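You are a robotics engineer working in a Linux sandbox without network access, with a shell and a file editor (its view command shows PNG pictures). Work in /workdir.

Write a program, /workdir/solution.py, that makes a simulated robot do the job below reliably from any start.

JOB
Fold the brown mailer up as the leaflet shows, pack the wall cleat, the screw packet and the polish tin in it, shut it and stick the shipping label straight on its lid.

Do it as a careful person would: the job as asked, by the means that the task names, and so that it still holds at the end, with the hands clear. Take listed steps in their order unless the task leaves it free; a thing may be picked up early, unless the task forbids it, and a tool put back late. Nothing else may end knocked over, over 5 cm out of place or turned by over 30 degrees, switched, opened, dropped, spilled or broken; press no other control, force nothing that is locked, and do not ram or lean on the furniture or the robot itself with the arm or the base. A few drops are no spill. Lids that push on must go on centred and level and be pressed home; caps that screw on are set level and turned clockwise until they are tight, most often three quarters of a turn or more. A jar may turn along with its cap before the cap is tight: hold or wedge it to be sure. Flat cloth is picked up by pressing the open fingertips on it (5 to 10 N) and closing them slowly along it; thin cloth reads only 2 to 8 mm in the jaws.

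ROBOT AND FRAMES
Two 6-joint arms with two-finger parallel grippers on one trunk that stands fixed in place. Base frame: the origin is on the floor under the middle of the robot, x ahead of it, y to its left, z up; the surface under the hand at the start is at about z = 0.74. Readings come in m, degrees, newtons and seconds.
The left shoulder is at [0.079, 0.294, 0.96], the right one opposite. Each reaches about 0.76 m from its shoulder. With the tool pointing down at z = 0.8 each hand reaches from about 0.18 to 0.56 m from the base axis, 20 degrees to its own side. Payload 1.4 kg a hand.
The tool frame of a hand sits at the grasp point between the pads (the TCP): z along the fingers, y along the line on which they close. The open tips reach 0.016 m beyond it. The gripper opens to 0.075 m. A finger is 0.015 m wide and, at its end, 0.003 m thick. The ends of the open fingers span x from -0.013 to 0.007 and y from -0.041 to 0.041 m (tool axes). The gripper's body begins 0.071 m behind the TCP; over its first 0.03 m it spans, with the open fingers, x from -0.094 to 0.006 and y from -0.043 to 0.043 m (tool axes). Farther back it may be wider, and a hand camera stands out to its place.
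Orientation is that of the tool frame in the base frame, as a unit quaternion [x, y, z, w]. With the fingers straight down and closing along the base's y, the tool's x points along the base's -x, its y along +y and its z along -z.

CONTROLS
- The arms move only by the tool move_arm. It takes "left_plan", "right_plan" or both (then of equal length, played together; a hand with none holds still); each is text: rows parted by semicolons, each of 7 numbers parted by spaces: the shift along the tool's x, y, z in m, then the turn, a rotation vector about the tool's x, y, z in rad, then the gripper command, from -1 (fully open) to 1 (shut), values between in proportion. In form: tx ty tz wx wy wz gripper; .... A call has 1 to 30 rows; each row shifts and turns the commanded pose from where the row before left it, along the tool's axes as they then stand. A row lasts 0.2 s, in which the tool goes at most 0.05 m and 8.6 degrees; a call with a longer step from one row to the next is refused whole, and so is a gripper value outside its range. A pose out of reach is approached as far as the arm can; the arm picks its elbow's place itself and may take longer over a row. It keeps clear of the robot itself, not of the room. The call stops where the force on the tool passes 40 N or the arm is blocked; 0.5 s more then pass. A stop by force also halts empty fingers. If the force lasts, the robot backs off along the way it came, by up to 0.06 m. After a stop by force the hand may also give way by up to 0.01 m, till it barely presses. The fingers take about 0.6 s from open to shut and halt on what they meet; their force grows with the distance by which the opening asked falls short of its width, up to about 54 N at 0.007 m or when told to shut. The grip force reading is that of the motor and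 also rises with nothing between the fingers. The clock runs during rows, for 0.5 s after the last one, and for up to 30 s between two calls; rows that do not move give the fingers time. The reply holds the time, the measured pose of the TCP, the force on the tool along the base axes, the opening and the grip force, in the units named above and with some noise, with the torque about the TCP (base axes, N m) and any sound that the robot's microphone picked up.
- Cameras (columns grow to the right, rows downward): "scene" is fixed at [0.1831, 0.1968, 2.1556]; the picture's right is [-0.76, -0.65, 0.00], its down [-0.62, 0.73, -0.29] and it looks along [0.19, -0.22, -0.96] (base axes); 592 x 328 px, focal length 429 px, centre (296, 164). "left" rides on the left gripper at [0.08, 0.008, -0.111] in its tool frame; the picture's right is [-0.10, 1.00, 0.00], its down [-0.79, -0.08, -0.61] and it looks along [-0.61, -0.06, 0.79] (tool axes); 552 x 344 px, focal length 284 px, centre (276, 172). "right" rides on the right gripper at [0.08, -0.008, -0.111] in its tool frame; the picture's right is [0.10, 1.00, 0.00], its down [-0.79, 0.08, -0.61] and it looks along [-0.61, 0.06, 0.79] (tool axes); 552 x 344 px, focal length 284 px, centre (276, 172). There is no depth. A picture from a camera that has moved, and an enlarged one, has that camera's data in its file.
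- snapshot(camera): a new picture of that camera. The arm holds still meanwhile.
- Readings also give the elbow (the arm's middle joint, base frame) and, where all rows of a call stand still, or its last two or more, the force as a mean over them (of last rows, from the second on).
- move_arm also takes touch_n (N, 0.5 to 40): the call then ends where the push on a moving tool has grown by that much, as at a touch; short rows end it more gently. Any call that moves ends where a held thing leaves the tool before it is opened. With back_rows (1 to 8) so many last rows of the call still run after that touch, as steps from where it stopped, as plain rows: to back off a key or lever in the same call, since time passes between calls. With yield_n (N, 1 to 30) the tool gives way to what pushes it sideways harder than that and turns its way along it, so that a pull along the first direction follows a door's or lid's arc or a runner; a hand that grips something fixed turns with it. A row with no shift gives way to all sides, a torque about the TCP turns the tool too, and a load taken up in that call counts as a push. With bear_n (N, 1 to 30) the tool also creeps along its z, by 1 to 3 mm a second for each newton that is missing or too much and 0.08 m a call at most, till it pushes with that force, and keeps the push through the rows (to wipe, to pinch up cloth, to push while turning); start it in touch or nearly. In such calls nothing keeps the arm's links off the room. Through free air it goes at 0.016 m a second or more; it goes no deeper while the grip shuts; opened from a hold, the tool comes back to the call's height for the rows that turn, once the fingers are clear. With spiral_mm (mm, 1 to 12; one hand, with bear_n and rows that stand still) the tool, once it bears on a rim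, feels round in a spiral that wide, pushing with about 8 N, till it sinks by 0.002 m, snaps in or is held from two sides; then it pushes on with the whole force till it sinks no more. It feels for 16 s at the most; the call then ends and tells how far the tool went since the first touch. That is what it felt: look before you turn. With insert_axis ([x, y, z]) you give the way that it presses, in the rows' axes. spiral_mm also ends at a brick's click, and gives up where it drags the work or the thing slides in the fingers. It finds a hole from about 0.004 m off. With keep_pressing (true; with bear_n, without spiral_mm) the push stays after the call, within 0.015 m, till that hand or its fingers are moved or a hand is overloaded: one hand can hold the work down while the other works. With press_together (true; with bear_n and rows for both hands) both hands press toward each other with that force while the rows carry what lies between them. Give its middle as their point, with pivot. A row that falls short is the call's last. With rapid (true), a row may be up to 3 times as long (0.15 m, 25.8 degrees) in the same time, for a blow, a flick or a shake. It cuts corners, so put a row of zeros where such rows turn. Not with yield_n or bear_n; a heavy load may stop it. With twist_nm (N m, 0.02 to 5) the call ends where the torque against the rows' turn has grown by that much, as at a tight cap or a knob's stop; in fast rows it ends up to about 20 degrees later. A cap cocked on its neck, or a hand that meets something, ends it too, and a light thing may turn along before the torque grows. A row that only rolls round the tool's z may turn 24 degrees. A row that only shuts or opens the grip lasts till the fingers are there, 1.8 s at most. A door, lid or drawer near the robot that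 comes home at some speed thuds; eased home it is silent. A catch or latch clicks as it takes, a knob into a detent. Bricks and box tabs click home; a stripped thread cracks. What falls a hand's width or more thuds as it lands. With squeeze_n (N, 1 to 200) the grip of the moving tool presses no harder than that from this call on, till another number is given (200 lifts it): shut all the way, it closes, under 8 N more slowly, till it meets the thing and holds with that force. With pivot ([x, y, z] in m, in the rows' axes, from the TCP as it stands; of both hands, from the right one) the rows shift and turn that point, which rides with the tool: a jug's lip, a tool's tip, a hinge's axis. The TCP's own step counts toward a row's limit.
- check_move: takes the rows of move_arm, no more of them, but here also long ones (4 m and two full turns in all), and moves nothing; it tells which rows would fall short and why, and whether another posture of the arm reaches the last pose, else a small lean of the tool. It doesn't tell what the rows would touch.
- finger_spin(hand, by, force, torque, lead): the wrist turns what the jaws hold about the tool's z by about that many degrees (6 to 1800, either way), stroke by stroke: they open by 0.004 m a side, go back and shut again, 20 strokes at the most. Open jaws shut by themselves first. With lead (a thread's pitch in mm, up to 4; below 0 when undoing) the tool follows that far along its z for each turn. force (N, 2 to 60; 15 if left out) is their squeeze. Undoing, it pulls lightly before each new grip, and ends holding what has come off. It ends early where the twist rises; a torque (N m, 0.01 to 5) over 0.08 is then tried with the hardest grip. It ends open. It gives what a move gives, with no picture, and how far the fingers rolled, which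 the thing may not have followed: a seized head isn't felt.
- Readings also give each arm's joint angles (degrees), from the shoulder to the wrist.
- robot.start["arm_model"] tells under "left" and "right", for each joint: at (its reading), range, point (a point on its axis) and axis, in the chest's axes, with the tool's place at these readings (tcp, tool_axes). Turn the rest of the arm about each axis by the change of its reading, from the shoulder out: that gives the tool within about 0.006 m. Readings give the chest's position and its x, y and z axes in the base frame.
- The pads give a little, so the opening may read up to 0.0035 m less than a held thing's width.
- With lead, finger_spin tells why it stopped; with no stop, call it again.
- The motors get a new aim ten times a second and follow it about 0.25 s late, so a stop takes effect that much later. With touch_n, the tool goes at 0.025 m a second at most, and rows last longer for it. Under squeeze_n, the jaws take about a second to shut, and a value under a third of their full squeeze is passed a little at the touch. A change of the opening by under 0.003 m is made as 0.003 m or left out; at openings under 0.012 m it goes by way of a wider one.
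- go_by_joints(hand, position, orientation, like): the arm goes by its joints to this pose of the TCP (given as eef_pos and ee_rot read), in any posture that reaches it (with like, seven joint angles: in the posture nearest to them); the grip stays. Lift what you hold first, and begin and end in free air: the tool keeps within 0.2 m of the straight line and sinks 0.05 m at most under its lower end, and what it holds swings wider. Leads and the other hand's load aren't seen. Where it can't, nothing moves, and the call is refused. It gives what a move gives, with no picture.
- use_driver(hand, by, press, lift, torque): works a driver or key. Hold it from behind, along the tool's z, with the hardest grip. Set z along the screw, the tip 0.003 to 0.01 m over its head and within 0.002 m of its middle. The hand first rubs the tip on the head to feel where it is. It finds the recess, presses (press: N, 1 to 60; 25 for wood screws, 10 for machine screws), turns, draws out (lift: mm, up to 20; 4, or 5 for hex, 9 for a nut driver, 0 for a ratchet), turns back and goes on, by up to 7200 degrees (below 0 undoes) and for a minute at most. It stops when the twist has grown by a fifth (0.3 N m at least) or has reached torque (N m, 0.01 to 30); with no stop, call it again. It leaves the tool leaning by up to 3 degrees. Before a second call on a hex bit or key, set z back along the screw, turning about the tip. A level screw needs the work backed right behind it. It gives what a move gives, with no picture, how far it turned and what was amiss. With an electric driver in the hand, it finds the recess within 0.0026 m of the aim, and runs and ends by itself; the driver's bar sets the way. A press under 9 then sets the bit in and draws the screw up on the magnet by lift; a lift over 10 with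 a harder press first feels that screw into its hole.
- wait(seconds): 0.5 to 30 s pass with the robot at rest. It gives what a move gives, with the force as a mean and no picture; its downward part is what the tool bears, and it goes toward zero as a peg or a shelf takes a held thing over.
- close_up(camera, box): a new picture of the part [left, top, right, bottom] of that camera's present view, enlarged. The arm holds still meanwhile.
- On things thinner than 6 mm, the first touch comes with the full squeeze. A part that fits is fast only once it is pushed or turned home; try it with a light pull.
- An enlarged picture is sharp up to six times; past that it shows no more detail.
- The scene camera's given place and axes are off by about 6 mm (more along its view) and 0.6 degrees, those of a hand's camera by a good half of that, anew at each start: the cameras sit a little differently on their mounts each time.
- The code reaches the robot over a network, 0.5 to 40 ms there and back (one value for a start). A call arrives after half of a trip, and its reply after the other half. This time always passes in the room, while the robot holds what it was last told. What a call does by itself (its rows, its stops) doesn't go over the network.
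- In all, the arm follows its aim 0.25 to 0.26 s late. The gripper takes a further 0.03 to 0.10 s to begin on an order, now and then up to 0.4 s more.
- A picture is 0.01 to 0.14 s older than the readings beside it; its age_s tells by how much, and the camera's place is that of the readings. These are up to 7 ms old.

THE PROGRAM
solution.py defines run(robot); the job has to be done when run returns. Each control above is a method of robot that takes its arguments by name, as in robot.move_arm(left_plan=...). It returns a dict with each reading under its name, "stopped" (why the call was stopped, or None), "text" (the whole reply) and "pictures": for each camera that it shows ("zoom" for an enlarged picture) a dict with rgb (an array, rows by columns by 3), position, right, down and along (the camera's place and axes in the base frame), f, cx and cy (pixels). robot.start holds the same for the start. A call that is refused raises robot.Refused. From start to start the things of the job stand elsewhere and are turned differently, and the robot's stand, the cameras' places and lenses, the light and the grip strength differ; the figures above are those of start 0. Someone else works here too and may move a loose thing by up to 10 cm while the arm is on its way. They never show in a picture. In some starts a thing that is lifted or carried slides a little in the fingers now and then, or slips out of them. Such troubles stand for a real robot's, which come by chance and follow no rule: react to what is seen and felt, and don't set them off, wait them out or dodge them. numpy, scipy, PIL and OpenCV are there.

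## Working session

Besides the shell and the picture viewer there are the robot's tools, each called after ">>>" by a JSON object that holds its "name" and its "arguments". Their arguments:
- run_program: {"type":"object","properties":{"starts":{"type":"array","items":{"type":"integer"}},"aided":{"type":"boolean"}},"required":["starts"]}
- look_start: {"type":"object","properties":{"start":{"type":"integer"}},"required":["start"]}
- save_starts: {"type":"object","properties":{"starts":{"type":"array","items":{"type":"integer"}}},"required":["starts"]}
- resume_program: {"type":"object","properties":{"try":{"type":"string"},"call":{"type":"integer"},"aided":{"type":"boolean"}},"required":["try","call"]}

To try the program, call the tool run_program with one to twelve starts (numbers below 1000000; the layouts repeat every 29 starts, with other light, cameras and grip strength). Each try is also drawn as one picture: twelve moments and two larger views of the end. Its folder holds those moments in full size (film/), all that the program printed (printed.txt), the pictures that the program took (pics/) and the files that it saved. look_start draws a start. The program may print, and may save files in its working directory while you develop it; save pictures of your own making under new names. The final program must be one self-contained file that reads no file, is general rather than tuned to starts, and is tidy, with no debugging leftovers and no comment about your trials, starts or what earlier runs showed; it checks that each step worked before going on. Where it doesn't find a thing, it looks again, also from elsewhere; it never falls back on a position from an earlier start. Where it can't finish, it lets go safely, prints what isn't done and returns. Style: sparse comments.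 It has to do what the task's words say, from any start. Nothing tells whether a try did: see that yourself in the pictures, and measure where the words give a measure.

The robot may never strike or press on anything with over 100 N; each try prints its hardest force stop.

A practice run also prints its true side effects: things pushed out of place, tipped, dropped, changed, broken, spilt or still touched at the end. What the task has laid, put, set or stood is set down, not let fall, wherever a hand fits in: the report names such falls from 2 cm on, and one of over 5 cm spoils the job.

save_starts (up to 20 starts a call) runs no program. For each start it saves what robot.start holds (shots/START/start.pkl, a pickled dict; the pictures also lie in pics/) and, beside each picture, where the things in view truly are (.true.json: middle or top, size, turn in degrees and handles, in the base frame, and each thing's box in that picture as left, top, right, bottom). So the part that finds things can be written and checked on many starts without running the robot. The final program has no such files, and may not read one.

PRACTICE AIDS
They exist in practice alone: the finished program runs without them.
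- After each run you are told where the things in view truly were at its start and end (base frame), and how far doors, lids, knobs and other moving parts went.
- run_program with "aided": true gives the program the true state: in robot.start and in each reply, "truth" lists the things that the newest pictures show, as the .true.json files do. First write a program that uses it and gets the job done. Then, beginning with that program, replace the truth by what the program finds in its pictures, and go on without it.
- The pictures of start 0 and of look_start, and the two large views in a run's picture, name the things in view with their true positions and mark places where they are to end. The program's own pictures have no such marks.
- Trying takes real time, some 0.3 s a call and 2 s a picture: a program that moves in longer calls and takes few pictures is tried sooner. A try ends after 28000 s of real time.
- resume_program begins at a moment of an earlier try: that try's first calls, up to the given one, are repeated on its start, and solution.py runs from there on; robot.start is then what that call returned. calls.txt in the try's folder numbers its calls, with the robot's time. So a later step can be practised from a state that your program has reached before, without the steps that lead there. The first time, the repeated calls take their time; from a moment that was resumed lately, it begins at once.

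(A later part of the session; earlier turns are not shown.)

```bash
cd /workdir && sed -n '80,200p' tools/lib.py | cut -c1-220 | grep -n -A40 'class Dry' | head -60; cat tools/reach.py | head -40; cat src/b_arm.py | sed -n 1,103p
```

```text
11:class Dry(Rig):
12-    """offline rig: prints least room and gaps per call"""
13-    def __init__(s,m=None,skip=(),quiet=False):
14-        s.arm={h:Arm(h,shot(16)) for h in HANDS}; s.aim={h:parked(h) for h in HANDS}; s.grip=dict.fromkeys(HANDS,-1.0); s.m=m; s.skip=skip; s.n=0; s.worst={}; s.quiet=quiet; s.shots=[]; s.bench=None
15-    def read(s,h): return s.aim[h]
16-    def force(s,h): return vec(0,0,getattr(s,"fz",18))
17-    def width(s,h): return (1-s.grip[h])/2*JAW
18-    def play(s,tracks,**o):
19-        W={}
20-        for k in range(max(map(len,tracks.values()))):
21-            ws={h:s.width(h) for h in HANDS}
22-            for h,t in tracks.items():
23-                s.aim[h]=t[k][0]; ws[h]=(1-t[k][1])/2*JAW
24-            r={}
25-            for h in tracks:
26-                r.update({h[0]+':'+a:b for a,b in report(s.arm[h],s.aim[h],ws[h],s.m,s.skip,fingers=False).items()})
27-            r['arms']=arms_gap(s.arm,s.aim,ws)
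28-            for a,b in r.items(): W[a]=min(W.get(a,1e9),b); s.worst[a]=min(s.worst.get(a,1e9),b)
29-        s.n+=1; s.shots.append([(h,s.aim[h].copy(),s.width(h)) for h in HANDS])
30-        bad={a:b for a,b in W.items() if b<(8 if 'room' in a else 20)}
31-        if bad and not s.quiet: print(' ',s.n,fmt(bad))
32-def dbg(*a,**k): pass
33-def dbl(*a,**k): pass
34-Dry.pause=lambda s,t:None
35-Dry.where=lambda s,h:s.goal(h)
36-def layout(n):
37-    s=shot(n); t=truth(n); p=s['pictures']['scene']; b=Bench([View(p,balance(p['rgb']))])
38-    for k in [n]+[k for k in map(int,os.listdir('/workdir/shots')) if k%29==n%29]:
39-        l=truth(k).get('shipping label')
40-        if l: break
41-    b.label=pose(turn(EZ,l['yaw']),l['centre']); m=t['brown mailer']
42-    b.items={k:on_table(*t[k]['centre'][:2],t[k]['yaw']+90*(t[k]['size'][0]>t[k]['size'][1])) for k in ITEMS if k in t}
43-    return b,Mailer(on_table(*m['centre'][:2],m['yaw'])),b.items
44-def dbg_note(*a,**k): pass
45-dbg_travel=dbg_seen=dbg_item=dbg_label=dbg_note
46-def overlay(v,m,col=(0,255,255)):
47-    im=np.ascontiguousarray(v.rgb.clip(0,255).astype(np.uint8)[...,::-1])
48-    for c in m.corners().values(): cv2.polylines(im,[np.round(v.project(c)*16).astype(np.int32)],True,col,1,cv2.LINE_AA,4)
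49-    return im
50-def pics(run,kind='zoom'): return sorted(glob.glob(f'/workdir/runs/{run}/pics/*_{kind}.png'))
51-def sview(rig,f):
exec(open('/workdir/tools/lib.py').read())
expect_layers=lambda *a:None
class Quick(Dry):
    def play(s,tracks,**o):
        s.n+=1
        for k in range(max(map(len,tracks.values()))):
            for h,t in tracks.items():
                s.aim[h]=t[k][0]; r=s.arm[h].room(t[k][0])
                if r<s.worst.get(h,(99,))[0]:
                    q=np.degrees(s.arm[h].inverse(t[k][0])[0]); lim=np.degrees(s.arm[h].limits); d=np.r_[q-lim[:,0],lim[:,1]-q]; j=int(d.argmin())
                    s.worst[h]=(r,s.n,('-+'[j//6]+str(j%6)) if abs(d[j]-r)<0.01 else 'far')
        s.clicks+=1
D=Quick(); D.clicks=0
def dry(f):
    D.aim={h:parked(h) for h in HANDS}; D.grip=dict.fromkeys(HANDS,-1.0); D.worst={}; D.n=0; f(D)
    return ' '.join('%s%3.0f@%-2d%-3s'%(h[0],*D.worst[h]) for h in HANDS if h in D.worst)
EARS={'left back ear':90,'right back ear':90}
UP=EARS|{'back':45,'front':85}
LIDDED=FORMED|{'left wing':93,'right wing':93}
F=Dry(quiet=True); F.clicks=0
_p=Dry.play
def _play2(s,tracks,**o):
    before=dict(s.worst); _p(s,tracks,**o); s.clicks=getattr(s,'clicks',0)+1
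    for k,v in s.worst.items():
        if v!=before.get(k): s.at[k]=s.n
Dry.play=_play2
def full(f,m=None,skip=(),lim=26):
    F.aim={h:parked(h) for h in HANDS}; F.grip=dict.fromkeys(HANDS,-1.0); F.worst={}; F.at={}; F.n=0; F.m=m; F.skip=skip; f(F)
    return ' '.join('%s=%.0f@%d'%(k,v,F.at[k]) for k,v in F.worst.items() if v<(12.5 if 'room' in k else lim))
Flap.beyond=lambda s:-3

# ---------------------------------------------------------------- arms

TIP = vec(0, 0, 16) * MM
CORNER = vec(5, 0, 16) * MM  # where leaning fingertips touch
JAW = 0.075
MOVING = [0, 1, 3, 4, 5, 6]


FINGER = np.array([(x, y, z) for z in np.linspace(16, -55, 9) for y in (0, 2.5 + (16 - z) / 4)
                   for x in np.linspace(np.interp(-z, (-16, 35, 55), (-6, -58, -94)), 6, 4)]) * MM
PALM = np.array([(x, y, z) for x in np.linspace(-94, 6, 5) for y in np.linspace(-45, 45, 4) for z in (-64, -95)]
                + [(x, y, z) for x in (35, 65, 95) for y in (-21, 21) for z in (-96, -126)]) * MM


def tool(R, at, point=TIP):
    """The hand's pose with axes R that puts its given point at a place."""
    return pose(R, np.asarray(at, float) - R @ point)


class Arm:
    """Closed-form kinematics of one arm, with the offsets of its joint readings."""

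    def __init__(self, hand, start):
        model = start['arm_model'][hand]
        points = np.array(model['point'])[MOVING] + start['chest position']
        self.hand, self.side = hand, SIDE[hand]
        self.limits = np.radians(np.array(model['range'])[MOVING])
        self.base = vec(points[0, 0], points[0, 1], points[1, 2])
        self.offset = np.zeros(6)
        self.shift = np.zeros(3)
        self.mount = np.eye(4)

    SHOULDER, UPPER, FORE, WRIST = 0.02, 0.264, vec(0.245, 0.06), 0.074
    HAND = vec(0.044, 0, 0.1663)
    STIFFNESS = vec(200, 250, 200, 16, 16, 9)
    HOME = np.radians((0, 20, 88, 72, 90, 0))

    def chain(self, q):
        """Tool pose and the places of shoulder, elbow, wrist pitch and wrist yaw."""
        R1 = rot(EZ * (-self.side * q[0]))
        shoulder = self.base + R1[:, 0] * self.SHOULDER
        elbow = shoulder + R1 @ vec(np.sin(q[1]), 0, np.cos(q[1])) * self.UPPER
        R3 = R1 @ rot(EY * (q[1] + q[2] - np.pi / 2))
        pitch = elbow + R3 @ vec(self.FORE[0], 0, self.FORE[1])
        R4 = R3 @ rot(EY * q[3])
        wrist = pitch + R4[:, 0] * self.WRIST
        R = R4 @ rot(EZ * (self.side * (q[4] - np.pi / 2))) @ rot(EX * (-self.side * q[5])) @ np.c_[-EZ, EY, EX]
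        return pose(R, wrist + R @ self.HAND), (shoulder, elbow, pitch, wrist), R4

    def forward(self, q):
        return self.chain(q)[0]

    def inverse(self, T):
        """Joint angles for a pose, and how far inside their ranges they are (degrees)."""
        R = T[:3, :3]
        w = T[:3, 3] - R @ self.HAND - self.base
        yaw = np.arctan2(w[1], w[0])
        R = rot(-EZ * yaw) @ R
        pitch = np.pi / 2 + np.arctan2(-R[0, 2], -R[2, 2])
        swing = np.arcsin(np.clip(R[1, 2], -1, 1))
        rest = rot(-EZ * swing) @ rot(-EY * pitch) @ R
        roll = np.arctan2(rest[2, 1], rest[1, 1])
        x = np.hypot(w[0], w[1]) - self.SHOULDER - self.WRIST * np.cos(pitch)
        z = w[2] + self.WRIST * np.sin(pitch)
        fore, reach = norm(self.FORE), np.hypot(x, z)
        c = (reach ** 2 - self.UPPER ** 2 - fore ** 2) / (2 * self.UPPER * fore)
        bend = np.arccos(np.clip(c, -1, 1))
        q1 = np.arctan2(x, z) - np.arctan2(fore * np.sin(bend), self.UPPER + fore * np.cos(bend))
        q2 = bend + np.arctan2(self.FORE[1], self.FORE[0])
        q = vec(-self.side * yaw, q1, q2, pitch - q1 - q2 + np.pi / 2,
                np.pi / 2 + self.side * swing, -self.side * roll)
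        room = np.minimum(q - self.offset - self.limits[:, 0], self.limits[:, 1] - q + self.offset).min()
        return q, float(np.degrees(min(room, 0.6 * (bend - 0.15) - max(c - 1, 0))))

    def adjust(self, offset, shift, mount):
        """Takes over a calibration; in the home posture the wrist's offsets turn the hand without shifting it."""
        bent = self.forward(self.HOME + offset * (0, 0, 0, 1, 1, 1))
        self.offset, self.shift, self.mount = offset.copy(), shift + (self.forward(self.HOME) - bent)[:3, 3], nudge(mount)

    def to_true(self, T):
        return shifted(self.forward(self.inverse(T)[0] + self.offset), self.shift)

    def to_read(self, T):
        return self.forward(self.inverse(shifted(T, -self.shift))[0] - self.offset)

    def room(self, T):
        return self.inverse(T)[1]

    def pushing(self, T, force, point=TIP):
        """The pose to ask of the soft joints so that the hand, standing at T, pushes with a force."""
        q = self.inverse(T)[0]
        here = apply(self.forward(q), point)
        torque = [(apply(self.forward(q + d), point) - here) @ force / 1e-5 for d in np.eye(6) * 1e-5]
        return self.forward(q + torque / self.STIFFNESS)

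    def spheres(self, T, jaw):
        """Centres and radii that stand for the hand, the wrist and the forearm."""
        _, (_, elbow, pitch, wrist), R = self.chain(self.inverse(T)[0])
        hand = np.vstack([(FINGER + EY * jaw / 2) * (1, s, 1) for s in (-1, 1)] + [PALM])
        links = np.vstack([np.linspace(elbow, pitch, 7), np.linspace(pitch, wrist + T[:3, 2] * 0.05, 5),
                           wrist + R[:, 2] * 0.04, wrist + R[:, 2] * 0.075])
        return np.vstack([apply(T, hand), links]), np.r_[np.zeros(len(hand)), np.full(len(links), 0.035)]
```

```bash
cd /workdir && sed -n '/CK 6/,$p' runs/092_start17/log.txt | grep -v '^ *File\|^    \|\^^\|sight \|^Traceback' | cut -c1-200 | head -60; echo =====; sed -n '/CK 8/,$p' runs/092_start14/log.txt | grep -v '^ *File\|^    \|\^^\|sight \|^Traceback' | cut -c1-200 | head -60
```

```text
CK 6 407 t 663.5
[415] seen [378.9 -87.3] -87.4 0.66 lid=0 | (379 -86 -87 0) back=89 front=89 Rbe=90 Rinner=96 Router=90 Rtop=84
[418]   held r [ 52.6  64.8 216. ] [-2.8 -0.1 -0.1] w2.1 
[420]   behind l [139.1  92.9 143.2] [-0.2  0.5  1.3] w20.2 
[421]   90 l [112.2  59.5 139.6] [ 6.2  2.5 -0.6] w52.0 
[422]   150 l [ 64.7  54.  139. ] [-6.7  4.1  0.9] w22.1 
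[423]   shut l [ 63.7  63.2 139.6] [-4.9  2.8  0.1] w6.2 
[425]   free l [159.1  52.  178.3] [ 0.8 -1.5 -2.9] w56.1 
Looking again, as a pose was out of reach
[439] seen [376.4 -90.2] -86.0 0.58 lid=1 | (377 -89 -86 0) back=90 front=89 Lwing=93 Rbe=90 Rinner=96 Router=90 Rtop=84
[442]   held r [ 53.4  67.3 218. ] [ 1.8 -0.6  4.5] w2.1 
[444]   behind l [139.5  92.5 143.9] [-0.5  0.7  1.6] w20.2 
[445]   90 l [107.6  53.9 142.7] [ 1.5  0.1 -1.5] w52.2 
[446]   150 l [ 61.3  57.8 142.2] [-5.5  4.7  0.6] w22.3 
[447]   shut l [ 61.1  64.3 141.9] [-1.1  1.   1.6] w6.7 
[449]   free l [159.4  52.  178.8] [ 0.6 -1.1 -2.7] w55.7 
Looking again, as a pose was out of reach
[463] seen [375.9 -90.7] -85.6 0.56 lid=1 | (376 -90 -85 0) back=90 front=89 Lwing=98 Rbe=90 Rinner=96 Router=90 Rtop=84
[466]   held r [ 53.3  64.6 214. ] [ 0.  -0.4  0.1] w2.1 
[468]   behind l [138.5  91.6 144.1] [-0.8  1.1  2.6] w19.6 
[469]   90 l [106.9  52.9 143. ] [ 5.  -0.9 -0.4] w51.5 
[470]   150 l [ 62.4  57.  141.6] [-4.1  3.4  0.9] w21.9 
[471]   shut l [ 62.   63.7 141.8] [-2.2  1.3  0.3] w6.2 
[473]   free l [158.8  50.6 179.1] [ 1. -2. -2.] w56.4 
Looking again, as a pose was out of reach
[487] seen [376.1 -93.4] -85.4 0.55 lid=2 | (376 -93 -85 0) back=90 front=90 Lwing=100 Rbe=90 Rinner=96 Router=90 Rtop=84
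Looking again, as a pose was out of reach
[499] seen [376.1 -93.4] -85.4 0.57 lid=2 | (376 -93 -85 0) back=90 front=90 Lwing=100 Rbe=90 Rinner=96 Router=90 Rtop=84
<run_path>.Trouble: the left wing does not get folded

(376 -93 -85 0) back=90 front=90 Lwing=100 Ltop=79 Rbe=90 Rinner=96 Router=90 Rtop=84
=====
CK 8 523 t 918.9
[526] label 0.93 [ 245.  -391.1  815. ] [ 244.8 -391.7  815. ] -108.0 [ 6.6 12.6] [0.248, -0.387, 0.815]
[526] plan 90 -40 75 45 0.00 [430.   -2.5] -70.0
[527] clamp [-124.1   -2.2   36.1] [-1.1  0.9  2.1] [123.5  -2.5  38.1] [-1.8 -0.5  3.1]
[528] clamp [-102.8    0.5   38.3] [-3.6  8.   1.4] [103.4   0.2  40. ] [-2.2 -7.2  0.1]
[529] clamp [-103.4   -0.5   39.8] [-5.7  7.1  0.5] [103.4   1.4  39.6] [-2.7 -5.3  0.8]
[530] clamp [-146.9    3.   107.5] [-0.2  0.1 -2.3] [151.    4.6 109.2] [-0.6  0.4 -2.6]
[534] seen [431.   -1.5] -69.6 0.44 | (431 -1 -70 0) front=89 Lfe=90 Linner=98 Lwing=92 Louter=90 Ltop=81 lid=90 Rinner=99 Rwing=92 Router=90 Rtop=81 tuck=90
[537] label 1.00 [ 244.8 -391.7  815. ] [ 244.4 -392.5  814.7] -107.9 [ 6.6 17.3] [0.248, -0.387, 0.815]
[537] plan 90 -40 75 45 0.00 [431.   -1.5] -69.6
[541] ready [-28.9 -21.8   0.2] [-0.5  0.1  1.7] 75.0 None
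[544] pinched [-29.9 -16.4  18.6] [ 0.8 -0.3  0. ] 0.00 None
[549] seen [431.1  -1.5] -69.6 0.43 | (431 -1 -70 0) front=89 Lfe=90 Linner=98 Lwing=92 Louter=90 Ltop=81 lid=90 Rfe=90 Rinner=99 Rwing=92 Router=90 Rtop=81
[553] in hand 0.29 [ 23.6 -11.   -0. ] [ 4.3  0.  -9.3]
[554] in hand 0.00 [0. 0. 0.] [0. 0. 0.]
[557] label 0.95 [ 244.3 -392.5  815. ] [ 244.6 -391.1  815. ] -107.7 [ 5.5 11.8] [0.248, -0.387, 0.815]
[561] label 1.00 [ 244.3 -392.5  815. ] [ 244.3 -390.9  814.6] -107.8 [ 9.1 14.5] [0.248, -0.387, 0.815]
[561] plan 90 -40 70 45 0.00 [431.1  -1.5] -69.6
Looking again, as a pose was out of reach
[571] label 1.00 [ 244.1 -390.9  815. ] [ 244.8 -391.3  815. ] -107.8 [ 7.5 15. ] [0.248, -0.387, 0.815]
[571] plan 90 -40 75 45 0.00 [431.1  -1.5] -69.6
[576] ready [-27.6 -22.4   0.1] [-2.5 -0.9  2.3] 74.4 None
[579] pinched [-27.4 -16.2  19.2] [ 2.3  1.1 -2. ] 0.00 None
[584] seen [431.   -1.5] -69.6 0.43 | (431 -1 -70 0) front=89 Lfe=90 Linner=98 Lwing=92 Louter=90 Ltop=81 lid=90 Rfe=90 Rinner=99 Rwing=92 Router=90 Rtop=81
[589] in hand 0.01 [ 0.  -8.3 -0. ] [ 0.2 -0.   0.3]
[590] in hand 0.00 [0. 0. 0.] [0. 0. 0.]
[593] label 0.94 [ 244.8 -391.3  815. ] [ 244.5 -391.4  814.8] -107.9 [ 9.4 13.2] [0.248, -0.387, 0.815]
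[597] label 1.00 [ 244.8 -391.3  815. ] [ 244.5 -391.2  814.5] -107.9 [ 9.3 13.6] [0.248, -0.387, 0.815]
[597] plan 90 -30 75 45 0.00 [431.   -1.5] -69.6
Looking again, as a pose was out of reach
[612] label 1.00 [ 244.3 -391.2  815. ] [ 244.8 -391.7  814.7] -107.9 [ 8.4 13.2] [0.248, -0.387, 0.815]
[612] plan 90 -40 70 45 0.00 [431.   -1.5] -69.6
Looking again, as a pose was out of reach
[624] label 1.00 [ 244.7 -391.7  815. ] [ 244.9 -391.2  814.8] -107.8 [ 9.6 11.7] [0.248, -0.387, 0.815]
[624] plan 90 -40 75 45 0.00 [431.   -1.5] -69.6
[628] ready [-27.3 -23.   -0. ] [0.7 1.2 0.9] 75.0 None
[631] pinched [-27.9 -13.1  20. ] [ 2.6 -0.6  0.5] 30.0 None
[636] seen [431.1  -1.5] -69.6 0.43 | (431 -1 -70 0) front=89 Lfe=90 Linner=98 Lwing=92 Louter=90 Ltop=81 Rfe=90 Rinner=99 Rwing=92 Router=90 Rtop=81 tuck=90
  [637] STOPPED stopped in row 7 (right hand): the held thing left the tool; the commanded pose is now the measured one
[640] in hand 0.01 [ 0.  -6.6 -0. ] [ 0.2 -0.   0.3]
[641] in hand 0.00 [0. 0. 0.] [0. 0. 0.]
[644] label 0.40 [ 244.9 -391.2  815. ] [ 264.  -409.3  815.1] -107.4 [0.3 1.6] [0.379, -0.305, 0.74]
[648] laid [-25.7 -32.9  23.2] [-1.4 -0.9  6.7] 0.00 None
[652] thumb [ 0.1 26.4  3.3] [ 4.5  1.6 13. ]
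[654] left [-26.7 -82.9  43.9] [ 0.3  4.7 -2.9] 8.1 None
[659] press [-10.   31.3  70.5] [ 1.2 -0.2 14.5]
[661] press [22.  34.4 70.9] [-3.1  2.8 12. ]
[663] press [53.9 35.5 71.2] [ 1.7 -0.9 15.2]
[665] press [49.5 -0.  70.1] [-3.2  3.2 12.3]
[667] press [20.3  0.7 69.8] [ 0.1 -0.6 14.4]
[669] press [-11.2  -0.4  69.6] [ 0.2 -1.  15. ]
[671] press [-11.4 -36.5  68.7] [ 0.2 -0.  15.2]
[673] press [ 23.5 -34.3  69.5] [ 1.4  0.  13.5]
[675] press [ 51.9 -34.3  69.6] [ 1.1 -1.2 14.1]
[681] seen [431.   -1.6] -69.5 0.42 | (431 -1 -70 0) front=89 Lfe=90 Linner=98 Lwing=92 Louter=90 Ltop=81 Rfe=90 Rinner=99 Rwing=92 Router=90 Rtop=81 tuck=89
[682] stuck 0.19 [  0.  -16.7   0. ] [0.  0.  0.2]
<run_path>.Trouble: the label does not lie straight on the lid

(431 -1 -70 0) front=89 Lfe=90 Linner=98 Lwing=92 Louter=90 Ltop=81 Rfe=90 Rinner=99 Rwing=92 Router=90 Rtop=81 tuck=89
```

```bash
cd /workdir && cat src/j_label.py; cat src/d_xlabel.py | sed -n 1,107p
```

```text
# ---------------------------------------------------------------- labelling

LABEL_SPOT = pose(None, vec(20, 0, 69.5) * MM)
FOLD = -16.7  # where the label's free end bends (mm from its middle)
CREEP = 6 * MM  # how far the label's edge slides on before it sticks


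class Pinch:
    """How the right hand holds the label's near end: its roll and sideways lean, and how deep the jaws take it (mm)."""

    def __init__(self, roll, lean):
        self.roll, self.lean, self.depth = roll, lean, 15

    def at(self, frame, slope, y, z, off=0):
        """The pose with the fingers sloping down toward a label's far end, their tips off mm above a place."""
        R = frame[:3, :3] @ turn(EX, 90 - slope) @ turn(EY, self.lean) @ turn(EZ, self.roll) @ axes(-EZ, -EY)
        place = vec(np.clip(0.8 * self.lean, -28, 28), y + off * sind(slope), z + off * cosd(slope))
        return tool(R, apply(frame, place * MM))

    def lifting(self, label, slope):
        """Poses and jaw widths with which the lower finger lifts the label's free end until the jaws hold it."""
        wide = min((self.depth * sind(slope) + 10) / cosd(slope) + 2, 74)
        shallow = min(self.depth, (wide * cosd(slope) - 10) / sind(slope))  # keeps the upper finger off the feeder

        def jaws(share, jaw, off, back=0):
            angle, depth = slope * share, np.interp(share, (0.35, 0.8), (shallow, self.depth))
            y, z = vec(FOLD - back, 0) + (50 + FOLD) * vec(-cosd(angle), sind(angle)) + depth * vec(cosd(slope), -sind(slope))
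            return self.at(label, slope, y, z, off * cosd(slope) + jaw / 2), jaw * MM

        return ([jaws(0, wide, 0, 8 + shallow * cosd(slope)), jaws(0, wide, 0)]
                + [jaws(share, np.interp(share, (0.4, 1), (wide, 12)), 3) for share in np.linspace(0.125, 1, 8)]
                + [jaws(1, jaw, 2.4) for jaw in (8, 4, 0)])

    def bowed(self, frame, slope, share):
        """The pose that holds the label with its far end down, from flat (0) to just touching (1)."""
        low, free = vec(50 - FOLD, 0) + (50 + FOLD - self.depth) * vec(cosd(slope), sind(slope)), 100 - self.depth
        angle = np.interp(share, (0, 1), (np.degrees(np.arctan2(low[1], low[0])) + 2, hanging(slope)))
        reach = np.interp(share, (0, 0.5, 1), (norm(low), 0.3 * norm(low) + 0.7 * free, free))
        return self.at(frame, slope, 50 - reach * cosd(angle), reach * sind(angle))

    def leaving(self, frame, slope):
        return [self.at(frame, slope, y, z) for y, z in ((-42, 13), (-56, 10), (-70, 14), (-80, 45))]


def hanging(slope):
    return slope + 8 * cosd(slope)


def thumb(rig, frame, right):
    """The roomiest pose in which the left hand holds the laid label down beside the right hand, and its room."""
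    options = [tool(leaning(yaw, lean), apply(frame, vec(x, 28, 0) * MM), CORNER)
               for yaw in range(-120, 1, 20) for lean in (25, 40) for x in (0, -20, 20)]
    rooms = [min(rig.ease('left', T, None, 0), apart(rig, T, right) - 10, 30) for T in options]
    return options[int(np.argmax(rooms))], max(rooms)


def plan_label(rig, label, box, tried):
    """Chooses the pinch, the slopes to take and to lay the label at, its frame on the lid and the box's place."""
    def room(T, jaw, spare=0):
        return rig.ease('right', T, None, jaw, spare)

    takes = []
    for roll, lean, slope in itertools.product((90, -90), (0, 20, -20, -30, -40, -60), (35, 45, 55, 65, 70, 75)):
        pinch = Pinch(roll, lean)
        least = min(*[room(T, jaw, 12) for T, jaw in pinch.lifting(label, slope)[::3]],
                    room(shifted(pinch.bowed(label, slope, 1), EZ * 0.05), 0))
        if least > 9:
            takes.append((abs(slope - 42) + abs(lean) / 2 + 3 * max(20 - least, 0) + 12 * tried.count((roll, lean, slope)), pinch, slope))
    places = [(0, box)] + [(25 + abs(yaw + 90) / 4 + 100 * abs(y), on_table(x, box[1, 3] + y, yaw))
                           for x in (0.38, 0.43) for y in (0, -0.05) for yaw in (-90, -70, -50, -110)]
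    lays = [(cost + abs(slope - 45) + flip / 4, slope, LABEL_SPOT @ pose(turn(EZ, flip)), place)
            for cost, place in places for slope in (45, 55, 65, 75) for flip in (0, 180)]
    for (_, pinch, take), (_, lay, spot, place) in sorted(itertools.product(takes, lays), key=lambda p: p[0][0] + p[1][0]):
        frame = place @ spot
        low = pinch.bowed(frame, lay, 0)
        poses = [low, shifted(pinch.bowed(frame, lay, 1), EZ * 0.05)] + pinch.leaving(frame, lay)
        if all(room(T, 0.008) > 20 for T in poses) and thumb(rig, frame, low)[1] > 15:
            return pinch, take, lay, spot, place
    raise Trouble('the right hand cannot reach the label')


def take_label(rig, label, pinch, slope):
    """Peels the label off its feeder."""
    path = pinch.lifting(label, slope)
    first, jaw = path[0]
    travel(rig, 'right', shifted(first, EZ * 0.04 - first[:3, 2] * 0.04), None, jaw)
    extra = settle(rig, 'right', shifted(first, EZ * 0.015), jaw, 3 * MM)
    extra = settle(rig, 'right', first, jaw, 1.5 * MM, extra)
    dbg_label(rig, 'ready', label)
    path = [(shifted(T, extra), jaw) for T, jaw in path]
    rig.go('right', *path[1:6], step=0.003, rest=2)
    rig.go('right', *path[6:10], step=0.003, rest=2)
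    try:
        rig.go('right', *path[10:], step=0.003, rest=2)
    except Trouble:
        rig.go('right', (rig.goal('right'), 0), rest=3)
    dbg_label(rig, 'pinched', label)
    rig.go('right', *[shifted(pinch.bowed(label, slope, share), extra) for share in (0.25, 0.5, 0.75, 1)], step=0.004, rest=1)
    rig.go('right', shifted(rig.goal('right'), EZ * 0.05), step=0.015)


def aim_label(rig, pinch, slope, frame):
    """Holds the label over a frame and sees how it sits in the jaws: the frame to steer by, or None where it does not show."""
    nominal = pinch.bowed(frame, slope, 1)
    travel(rig, 'right', shifted(nominal, EZ * 0.05))
    settle(rig, 'right', shifted(nominal, EZ * 0.02), 0, MM)
    hangs = tool(frame[:3, :3] @ turn(EX, -hanging(slope)), apply(frame, EY * 0.05), EY * 0.05)
    guess = rig.where('right') @ inv(nominal) @ hangs
    for look in (lambda: rig.zoom(apply(guess, flat(rectangle(LABEL))), 0.04), lambda: rig.look('left')):
        view, sd = look(), vec(0.008, 0.012, 0.0001, 0.03, 0.002, 0.06)
        label, share = max((fit_label([view], guess @ pose(None, -EY * deeper), sd, (10, 6, 4, 2, 1.5)) for deeper in (0, 0.012)),
                           key=lambda fit: fit[1])
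        slid = gap(guess, label)
        dbg_note('in hand', round(share, 2), slid[:3] * 1000, np.degrees(slid[3:]))
        if share > 0.55:
            pinch.depth = np.clip(pinch.depth - slid[1] / MM, 8, 32)
            return frame @ inv(nudge(slid * (1, 0, 0, 0, 0, 1)))
    return None


def hold_label(rig, frame):
    """Sets the left hand's fingertips on the laid part of the label."""
    T, _ = thumb(rig, frame, rig.where('right'))
    for above in (EZ * 0.02 - T[:3, 2] * 0.04, EZ * 0.02 + EY * 0.07):
        try:
            travel(rig, 'left', shifted(T, above), None, 0)
            rig.go('left', shifted(T, EZ * 0.012), step=0.015)
            rig.go('left', rig.arm['left'].pushing(T, -EZ * 6), step=0.005, rest=3)
            return
        except Trouble as trouble:
            dbg_note('thumb failed', trouble)
            rig.go('left', shifted(rig.where('left'), EY * 0.06 + EZ * 0.02), step=0.02)


def lay_label(rig, pinch, slope, frame, aim):
    """Rolls the held label on to the lid from its far edge, holds it down and slides the fingers out."""
    aim = aim @ pose(None, -EY * CREEP)
    travel(rig, 'right', shifted(pinch.bowed(aim, slope, 1), EZ * 0.025))
    extra = settle(rig, 'right', shifted(pinch.bowed(aim, slope, 1), EZ * 0.012), 0, MM)
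    rig.go('right', *[shifted(pinch.bowed(aim, slope, share), extra) for share in np.linspace(1, 0, 7)], step=0.004, rest=1)
    dbg_label(rig, 'laid', frame)
    hold_label(rig, frame)
    dbg_note('thumb', apply(inv(frame), apply(rig.where('left'), TIP)) * 1000, rig.force('left'))
    rig.go('right', (rig.goal('right'), 0.008), rest=3)
    rig.go('right', *[shifted(T, extra) for T in pinch.leaving(aim, slope)], step=0.004, rest=1)
    dbg_label(rig, 'left', frame)
    rig.go('left', shifted(rig.where('left'), EZ * 0.03), step=0.01)
    travel(rig, 'right', parked('right'), None, JAW)


def press_lid(rig, mailer, points):
    """Presses on the shut lid at some points about the label's middle (mm)."""
    spots = [tool(leaning(-50, 20), apply(mailer.place @ LABEL_SPOT, vec(x, y, 0) * MM), CORNER) for x, y in points]
    travel(rig, 'left', shifted(spots[0], EZ * 0.04), None, 0)
    for T in spots:
        above = shifted(T, EZ * 0.012)
        rig.go('left', above, rig.arm['left'].pushing(T, -EZ * 7), step=0.008, rest=2)
        dbg_note('press', tipat(rig, mailer, 'left'), rig.force('left'))
        rig.go('left', above, step=0.01)
    rig.go('left', shifted(rig.goal('left'), EZ * 0.04))
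    travel(rig, 'left', parked('left'), None, JAW)


LABEL = vec(92, 100) * MM
FEEDER = vec((-60, -31), (60, -31), (60, 91), (-60, 91)) * MM
FEEDER_TOP = TABLE + 0.075


def rectangle(size):
    return vec((-1, -1), (1, -1), (1, 1), (-1, 1)) * size / 2


def unprinted(view, at):
    """The picture's brightness with fine print at this place wiped out."""
    width = 2 * int(4 * MM * view.f / norm(at - view.T[:3, 3])) + 3
    return cv2.morphologyEx(view.light, cv2.MORPH_CLOSE, np.ones((width, width), np.uint8))


def find_label(view, bench):
    """Best match for a white, printed label on a dark feeder on the mat: its pose, with y into the feeder."""
    step, half = 3 * MM, 46
    low = vec(bench.front, bench.right) - half * step
    pixels = view.project(grid(low, vec(bench.back, (bench.left + bench.right) / 2) + half * step, step, FEEDER_TOP))
    light = np.log(view.sample(view.light, pixels, 60) + 10).astype(np.float32)
    white = cv2.morphologyEx(light, cv2.MORPH_CLOSE, np.ones((5, 5), np.uint8))
    green = view.sample(view.green, pixels, 0) > 0.06
    grey = ~green & (view.sample(view.warm, pixels, 1) < 0.09)

    def mean(image, shape):
        return cv2.matchTemplate(np.float32(image), shape / shape.sum(), cv2.TM_CCORR)

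    best = (-np.inf, None)
    for yaw in range(-134, -45, 4):
        label, body, both, around = (stencil(outlines, yaw, step, half) for outlines in (
            [rectangle(LABEL - 0.006)], [FEEDER * 0.95], [rectangle(LABEL + 0.008)], [FEEDER * 1.25]))
        rest = body * (1 - both)
        match = ((mean(white, label) - mean(white, rest)) * np.minimum(mean(white - light, label) / 0.08, 1)
                 * mean(grey, label) * mean(grey, rest) ** 2 * mean(green, around * (1 - body) * (1 - both)))
        _, score, _, spot = cv2.minMaxLoc(match)
        if score > best[0]:
            best = (score, pose(turn(EZ, yaw), (*(low + (vec(*spot) + half) * step), FEEDER_TOP)))
    return best[1]


def fit_label(views, start, sd, spans=(8, 4, 2, 1.5)):
    """Fits a flat label's pose to its edges (spans in mm); also the share of the edges that fit."""
    corners = flat(rectangle(LABEL))
    points = np.concatenate([np.linspace(a, b, 22)[1:-1] for a, b in zip(corners, np.roll(corners, -1, 0))])
    out = np.repeat([-EY, EX, EY, -EX], 20, 0)
    images = [unprinted(view, start[:3, 3]) for view in views]
    x = np.zeros(6)
    for span in spans:
        T, found = start @ nudge(x * sd), []
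        for view, image in zip(views, images):
            s = np.arange(-span - 1, span + 1.01, 0.25)
            line = view.sample(image, view.project(apply(T, points[:, None] + s[:, None] * MM * out[:, None])))
            drop = np.nan_to_num(line[:, :-8] - line[:, 8:]).clip(0)
            peak = (drop * (drop > 0.7 * drop.max(1)[:, None])) ** 2
            offset = peak @ s[4:-4] / (peak.sum(1) + 1e-9)
            ok = drop.max(1) > 0.1 * np.nan_to_num(line).max(1) + 1
            found.append((view, view.rays(view.project(apply(T, points + offset[:, None] * MM * out)))[ok], ok))

        def misfit(x):
            back, r = inv(start @ nudge(x * sd)), []
            for view, rays, ok in found:
                eye, d = apply(back, view.T[:3, 3]), rays @ back[:3, :3].T
                r.append(((eye - d * eye[2] / d[:, 2:] - points[ok]) * out[ok]).sum(1) / MM)
            return np.concatenate(r)

        x = least_squares(lambda x: np.r_[misfit(x) / (0.2 * span), x], x, loss='cauchy').x
    return start @ nudge(x * sd), (np.abs(misfit(x)) < 1.2).sum() / len(points) / len(views)


class Bench:
    """The free part of the table, up to the leaflet's foot, and the label on its feeder."""

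    def __init__(self, views):
        step, low = 5 * MM, vec(0.1, -0.95)
        ground = grid(low, (1.15, 0.75), step, TABLE)
        mat, paper = np.zeros(ground.shape[:2], bool), np.ones(ground.shape[:2], bool)
        for view in views:
            pixels = view.project(ground)
            mat |= view.sample(view.green, pixels, 0) > 0.07
            paper &= (view.sample(view.light, pixels, 0) > 1.35 * MAT.mean()) & (view.sample(view.warm, pixels, 1) < 0.08)
        mat = cv2.morphologyEx(np.uint8(mat), cv2.MORPH_OPEN, np.ones((3, 3), np.uint8))
        x, y = ground[..., 0], ground[..., 1]
        mat &= np.abs(y - (y * mat).sum() / (mat.sum() + 1)) < 0.65
        xs, ys = x[0, mat.sum(0) > 15], y[mat.sum(1) > 15, 0]
        if len(xs) < 50 or len(ys) < 50:
            raise Trouble('the table is not to be seen')
        self.front, self.right, self.left = xs[0], ys[0], ys[-1]
        paper &= (x > self.front + 0.35) & (x < xs[-1]) & (y > self.right + 0.02) & (y < self.left - 0.02)
        count, parts, stats, _ = cv2.connectedComponentsWithStats(np.uint8(paper))
        self.back = x[parts == 1 + stats[1:, cv2.CC_STAT_AREA].argmax()].min() if count > 1 else xs[-1]
        self.label, self.items, self.sightings = None, {}, {}

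    def holds(self, place):
        return self.front - 0.02 < place[0, 3] < self.back + 0.2 and self.right < place[1, 3] < self.left + 0.02

    def clearance(self, centres, radii):
        """The least room between spheres and the feeder, the leaflet and what stands on either side of the table."""
        x, y, z = centres.T
        rooms = [self.back + 0.35 * (z - TABLE) - x, y - self.right + 0.025,
                 np.max([self.left + 0.05 - y, self.front - 0.02 - x, z - np.where(x > 0.55, 1.0, 0.89)], 0)]
        if self.label is not None:
            p = apply(inv(self.label), centres)
            rooms.append(np.hypot(distance_to(FEEDER, p[:, :2]), p[:, 2].clip(0)))
        return (np.min(rooms, 0) - radii).min()
```

```bash
cd /workdir && grep -H -E '\] (plan|ready|pinched|in hand|stuck)' runs/08[78]_start*/log.txt runs/09[02]_start*/log.txt | sed 's/runs\///; s/\/log.txt//' | awk -F: '{k=$1; $1=""; a[k]=a[k] " |" substr($0,7,58)} END{for(k in a) print k, a[k]}' | sed 's/  */ /g' | grep -v start14 | sort | cut -c1-330; ls runs/092_start14/pics | tail -42 | grep png | tr '\n' ' '
```

```text
087_start0 | plan 90 0 45 45 0.00 [378.2 -9.6] -85.1 | ready [ 0.7 -47.1 0.5] [ 0.9 -0.4 2.7] 31.2 None | pinched [ 2.9 -29. 14.6] [ 3.1 -1.2 0.1] 0.00 None | in hand 0.92 [-1.8 -1.7 -0. ] [-0.1 -0.4 -0.3] | stuck 1.00 [ 0.4 8. -0. ] [2. 0. 0.9]
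087_start1 | plan -90 -40 45 45 0.00 [430. 0.] -50.0 | plan -90 -40 45 45 0.00 [430. -11.6] -50.0 | plan -90 -40 45 45 0.00 [427.1 -6.1] -49.1 | ready [-27.7 -47.4 0.7] [-2. 1.2 2.9] 31.2 None | pinched [-25.4 -30.3 14.7] [-0.4 0.5 3.9] 0.20 None | in hand 0.39 [-0.5 -0.6 -0. ] [ -2. 0. -20.7] | in hand 0.12 [3.3 0.4 0. ] [-0.9 
087_start12 | plan 90 0 75 45 0.00 [369.8 1. ] -84.7 | ready [ 0.2 -22.2 -0.1] [0.3 0.2 1.3] 74.2 None | pinched [ -1.1 -19.4 16.3] [3.5 0.8 0.3] 0.30 None | in hand 0.89 [-0.1 -4.7 0. ] [ 0.1 -0.1 -0.7] | stuck 1.00 [ 0.6 6.3 -0.3] [ 1.9 -0. 1.2]
087_start25 | plan 90 0 75 45 0.00 [376. -4.2] -86.9 | ready [ 0.1 -21.1 0.2] [ 1.3 -1.8 1.8] 74.0 None | pinched [ -0.4 -19.4 18. ] [2.8 0. 0.2] 0.10 None | in hand 0.91 [-0.8 -3.4 -0.1] [ 0.4 -0.5 -0.3] | stuck 1.00 [ 0.2 5.6 -0.1] [ 1.6 -0. 0.6]
087_start28 | plan -90 -20 45 45 0.00 [430. 23.7] -50.0 | plan 90 -40 45 45 0.00 [414.7 8.4] -69.9 | ready [-27.3 -46.7 1. ] [-0.2 1.6 3.7] 31.3 None | pinched [-26.3 -27.9 14.3] [-1.4 -0. 4.3] 0.00 None | in hand 0.22 [-6.8 -5.2 -0. ] [ 1.4 -0. -4.2] | in hand 0.00 [0. 0. 0.] [0. 0. 0.] | stuck 1.00 [-1.3 4.9 -0.1] [ 1.5 0. -1.
087_start6 | plan 90 0 45 45 0.00 [381.2 -3.4] -86.4 | ready [ 0.4 -47.4 -0.2] [ 0.3 -0.5 1.9] 31.0 None | pinched [ -0.2 -27.4 11.8] [ 4.7 -0.6 0.1] 0.20 None | in hand 0.90 [-1.1 -7.8 -0. ] [-0.4 -1.2 -0.9] | stuck 1.00 [ 0.9 7.1 -0.4] [ 0. -0. 1.6]
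087_start9 | plan 90 -20 70 45 0.00 [373.6 -4.9] -84.1 | ready [-15.5 -21.4 -0.5] [ 0.7 -0.5 -0.1] 72.4 None | pinched [-15.9 -22. 17.2] [3.1 0.9 0.2] 0.30 None | in hand 0.81 [ -3.4 -19.7 0. ] [-0.2 0. 1. ] | stuck 1.00 [ 6.5 5.8 -0.3] [ 2.2 0. -0.2]
088_start10 | plan 90 0 45 45 0.00 [368. -0.5] -85.5 | ready [ -0.5 -47.9 0.1] [ 0.3 -0.3 1.8] 31.1 None | pinched [ 1. -28.5 13.9] [-0.1 0.3 2.8] 0.00 None | in hand 0.91 [-4.5 -5.6 -0.1] [ 0.5 -0.8 -0.3] | stuck 1.00 [2.2 0.7 0.3] [0.1 0. 1.3]
088_start2 | plan -90 -30 45 45 0.00 [430. -5.2] -50.0 | plan -90 -30 45 45 0.00 [427.3 1.3] -51.4 | ready [-23.6 -46.9 -0.1] [ 0.1 -1.1 3.2] 31.6 None | pinched [-21.3 -28.2 12.5] [-1.4 0.4 3.8] 0.30 None | in hand 0.90 [-3.1 -4. -0. ] [-0.2 -0.1 0.1] | stuck 1.00 [ 0.7 -3.3 0. ] [ 1.6 -0. 0.7]
088_start20 | plan -90 -20 75 45 0.00 [430. -3.8] -50.0 | plan -90 -20 75 45 0.00 [432.4 -2.5] -49.8 | ready [-14.8 -22.6 -0.6] [-0.6 0.9 -2.2] 75.0 None | pinched [-12.6 -22.1 18.8] [ 1.9 -1.1 0.8] 0.30 None | in hand 0.91 [-0.9 -1. -3.8] [-0.1 0. -0.2] | stuck 1.00 [-0.8 -5. -0.2] [1.8 0. 0.6]
088_start23 | plan 90 -20 65 55 0.00 [368.2 -0.1] -85.6 | ready [-16.1 -31.8 -2.1] [ 0.4 1.5 -2. ] 57.9 None | pinched [-17.6 -22.6 16.2] [1. 0.1 1.3] 0.30 None | in hand 0.28 [-1.3 3.4 -0. ] [-1.8 -0. -1.2] | in hand 0.00 [0. 0. 0.] [0. 0. 0.] | stuck 1.00 [ 1.8 -4.8 -0.3] [ 1.8 -0. -0.9]
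088_start3 | plan 90 0 45 45 0.00 [371.7 -2.5] -86.2 | ready [ -0. -46.8 0.7] [-1.6 1.5 0.3] 31.0 None | pinched [ 0.3 -28.1 14.2] [ 1.4 -0.3 0.3] 0.20 None | in hand 0.91 [-1.5 -0.1 -0. ] [-0. -1.6 -0.9] | stuck 1.00 [ 2.8 -1.5 -0.8] [ 0. -0. 2.1]
088_start8 | plan 90 0 35 45 0.00 [374. 2.3] -86.9 | ready [ -0.2 -49.9 2.2] [-1.1 -0.4 3.3] 25.0 None | pinched [ 2.8 -30.2 11.6] [-1. 0.3 3.1] 0.20 None | in hand 0.91 [-4.3 1.2 -0. ] [ 0.3 -1. -0.1] | stuck 1.00 [ 0.4 -0.1 -0.7] [ 1.9 -0. 1.2]
090_start13 | plan 90 -20 45 55 0.00 [367.6 -0.7] -85.9 | ready [-16.2 -46.3 0.7] [-1. 0.3 2.4] 31.1 None | pinched [-14.5 -27.9 15. ] [ 0.3 -0.2 2.9] 0.30 None | in hand 0.86 [-2.8 -8.3 -0. ] [ 0. -0.9 -1.1] | stuck 1.00 [ 2.3 2.4 -0. ] [ 0. -0. 1.6]
090_start16 | plan 90 0 45 45 0.00 [369. 26.] -86.9 | ready [ 0.4 -46.1 1.4] [ 0.7 -0.9 2. ] 31.0 None | pinched [ 2.9 -27.4 13.4] [ 0.6 -0. 2. ] 0.20 None | in hand 0.89 [-2.4 -3.8 -0. ] [ 0.1 -1. -1.1] | stuck 1.00 [-1. -0.4 -0.1] [ 1.6 -0. 1.7]
092_start15 | plan 90 0 45 45 0.00 [371.6 -3.3] -85.6 | ready [ 0.9 -46.4 -0.3] [ 0. -0.4 2.2] 31.2 None | pinched [ 2.5 -28.4 13.9] [-2.8 1.6 5.6] 0.00 None | in hand 0.85 [-0.8 -4.6 -0. ] [ 0.2 -1.2 -1.3] | stuck 1.00 [ 0.1 -0.3 -0. ] [ 0. -0. 2.1]
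092_start18 | plan 90 -20 55 55 0.00 [367.6 -2.8] -84.4 | ready [-15.6 -41.5 -1.7] [-0.4 1.2 3.3] 40.4 None | pinched [-15.8 -24.2 16. ] [-0.1 0.6 2.1] 0.20 None | in hand 0.84 [ -3.5 -16.7 -0.1] [0.2 0.1 0.1] | stuck 1.00 [3.8 3.7 0.2] [0.1 0. 0.1]
092_start19 | plan 90 0 70 45 0.00 [369.2 -0.6] -86.2 | ready [ -0.2 -23.6 -2. ] [-2.3 0.7 -1. ] 72.5 None | pinched [ 1.5 -19.5 17.9] [1.1 0.5 4.3] 0.10 None | in hand 0.91 [-3.7 -2.8 -0. ] [ 0.4 -0.7 1.1] | stuck 1.00 [ 2.9 1. -0.1] [1.3 0. 0.3]
092_start21 | plan 90 -20 55 45 0.00 [369.5 -4.1] -86.5 | ready [-15.9 -41.6 -0.3] [-0.8 0. 0.4] 40.9 None | pinched [-13.6 -25.5 16.8] [ 2.5 -0. -0.1] 0.60 None | in hand 0.86 [-1.4 -4.6 -0. ] [ 0.1 0.1 -0. ] | stuck 1.00 [3.7 1.3 0. ] [ 1.8 -0. 0.1]
092_start22 | plan -90 -20 65 45 0.00 [430. -0.1] -50.0 | plan -90 -20 65 45 0.00 [431.7 -2.7] -51.3 | ready [-16.4 -31.5 -0.5] [0.6 0.3 2.3] 58.1 None | pinched [-13. -22.9 17.6] [ 2.9 -1.1 -0.1] 0.30 None | in hand 0.80 [-3. -5.1 -0.1] [-0.2 -0.1 -0.2] | stuck 1.00 [ 1.3 -0.1 -0.2] [1.8 0. 0.3]
092_start7 | plan 90 0 45 45 0.00 [369.5 0.5] -85.4 | ready [ 0.8 -47.1 0.6] [-0.5 -0.1 2. ] 31.0 None | pinched [ -1.3 -27.4 13.4] [-0.7 2. 3.5] 0.20 None | in hand 0.91 [ 1.1 -5.2 -0.1] [-0.1 -0.4 -0.4] | stuck 1.00 [ 2.6 -1. 0.4] [ 0. -0. 0.7]
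635_scene.png 636_zoom.png 641_zoom.png 642_left.png 645_right.png 649_right.png 664_right.png 677_right.png 687_zoom.png 688_scene.png 689_zoom.png 693_zoom.png 694_left.png 697_right.png 733_zoom.png 734_scene.png 735_zoom.png 736_zoom.png 737_scene.png 738_left.png 739_right.png 
```

```bash
cd /workdir && cat tools/mont.py; ls runs/092_start14/pics | grep png | tail -40 | head -22 | tr '\n' ' '; ls runs/092_start14/film; sed -n '526,560p' runs/092_start14/calls.txt | tr '\n' ';'
```

```text
import sys,cv2,numpy as np
def mont(files,cols,out,scale=1,labels=None):
    ims=[cv2.imread(f) if isinstance(f,str) else f for f in files]
    ims=[cv2.resize(i,None,fx=scale,fy=scale,interpolation=cv2.INTER_CUBIC if scale>1 else cv2.INTER_AREA) for i in ims]
    h=max(i.shape[0] for i in ims); w=max(i.shape[1] for i in ims)
    rows=(len(ims)+cols-1)//cols
    M=np.zeros((rows*h,cols*w,3),np.uint8)
    for k,i in enumerate(ims):
        r,c=divmod(k,cols)
        M[r*h:r*h+i.shape[0],c*w:c*w+i.shape[1]]=i
        lab=labels[k] if labels else (files[k].replace('/pics','').replace('.png','')[-24:] if isinstance(files[k],str) else str(k))
        cv2.putText(M,lab,(c*w+3,r*h+12),cv2.FONT_HERSHEY_SIMPLEX,0.4,(0,255,255),1)
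    cv2.imwrite(out,M)
if __name__=='__main__':
    mont(sys.argv[4:],int(sys.argv[2]),sys.argv[1],float(sys.argv[3]))
552_left.png 569_zoom.png 570_scene.png 571_zoom.png 573_left.png 577_right.png 583_zoom.png 584_scene.png 585_zoom.png 588_right.png 598_zoom.png 599_scene.png 600_zoom.png 604_zoom.png 605_left.png 608_right.png 612_right.png 622_right.png 634_zoom.png 635_scene.png 636_zoom.png 641_zoom.png 00_0s.png
01_57s.png
02_114s.png
03_173s.png
04_291s.png
05_458s.png
06_610s.png
07_726s.png
08_936s.png
09_1016s.png
10_1149s.png
11_1181s.png
526 922.0 s snapshot;527 925.4 s move_arm;528 927.8 s move_arm;529 931.3 s move_arm;530 933.7 s move_arm;531 935.8 s move_arm;532 935.9 s close_up;533 936.0 s snapshot;534 936.3 s close_up;535 938.4 s move_arm;536 939.4 s wait;537 939.5 s snapshot;538 944.0 s move_arm;539 945.7 s move_arm;540 946.7 s move_arm;541 947.6 s move_arm;542 950.8 s move_arm;543 952.5 s move_arm;544 954.1 s move_arm;545 959.6 s move_arm;546 961.0 s move_arm;547 961.0 s close_up;548 961.2 s snapshot;549 961.4 s close_up;550 965.3 s move_arm;551 966.5 s move_arm;552 967.4 s move_arm;553 967.5 s close_up;554 967.6 s snapshot;555 971.9 s move_arm;556 972.9 s wait;557 972.9 s snapshot;558 974.7 s move_arm;559 975.9 s move_arm;560 976.9 s wait;
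```

```bash
cd /workdir && P=runs/092_start14/pics; python3 tools/mont.py /tmp/m.png 2 1 $P/577_right.png $P/612_right.png $P/583_zoom.png $P/584_scene.png; grep -n -A32 '^def on_feeder\|^def locate_label' src/*.py | cut -d- -f3- | cut -c1-170 | head -50
```

```text
src/f_calib.py:5:def on_feeder(rig, spot, mailer):
    """Fits the label to the right hand's view of a spot; also the share of its edges that fit."""
    arm = rig.arm['right']
    yaw = np.degrees(np.arctan2(*(spot - arm.base)[1::-1]))
    poses = [tool(leaning(yaw + more, lean), spot, apply(arm.camera, (0, -0.07, 0.27)))
             for lean in (0, 10, -10, 20, 30) for more in (0, 30)]
    travel(rig, 'right', max(poses, key=lambda T: min(rig.ease('right', T, mailer), 40)), mailer)
    rig.pause(0.5)
    view, sd = rig.look('right'), vec(0.015, 0.015, 0.002, 0.008, 0.008, 0.15)
    label, share = max((fit_label([view], pose(turn(EZ, yaw), spot), sd, (20, 12, 6, 3, 2)) for yaw in range(-130, -49, 16)),
                       key=lambda fit: fit[1])
    dbg_note('label', share, spot * 1000, label[:3, 3] * 1000, heading(label), label[:2, 2] * 1000, fresh().get('shipping label', {}).get('centre'))
    return pose(turn(EZ, heading(label)), view.on_level(view.project(label[:3, 3]), FEEDER_TOP)), share


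src/f_calib.py:20:def locate_label(rig, mailer):
    """Looks closely where the label was last seen, then where other views suggest that it is."""
    def spots():
        if rig.bench.label is not None:
            yield rig.bench.label[:3, 3]
        for aside in (vec(0, 0, 0), vec(0, 0.19, 0), vec(0.06, -0.06, 0)):
            for camera in ('scene', 'right'):
                travel(rig, 'right', shifted(parked('right'), aside), mailer, JAW)
                yield find_label(rig.look(camera), rig.bench)[:3, 3]

    for spot in spots():
        label, share = on_feeder(rig, spot, mailer)
        if 0.3 < share < 0.8 or share >= 0.8 and norm(label[:3, 3] - spot) > 0.02:
            label, share = on_feeder(rig, label[:3, 3], mailer)
        if share > 0.7:
            rig.bench.label = label
            return label
    raise Trouble('the label is not to be seen')


def survey(rig):
    """Finds the blank; returns it with the scene camera's pose relative to it, and that pose's information."""
    for aside in (vec(0, 0, 0), vec(-0.05, 0.03, 0)):
        rig.move({hand: [shifted(parked(hand), aside * (1, SIDE[hand], 1))] for hand in HANDS}, rest=1)
        view = rig.look('scene')
        mailer, score = find_mailer(view, Mailer(on_table(0.45, 0, 0)), range(-180, 180, 3))
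        close = rig.zoom(rim_points(mailer))
        close.T = fit_flat([view], mailer, (5, 3, 2))[0]
        T, info, count = fit_flat([close], mailer, (6, 3, 2, 2))
        dbg_note('survey', score, count)
        if score > 0.4 and count > 150:
            return mailer, inv(mailer.place) @ T, info
    raise Trouble('the flat mailer is not to be seen')
```

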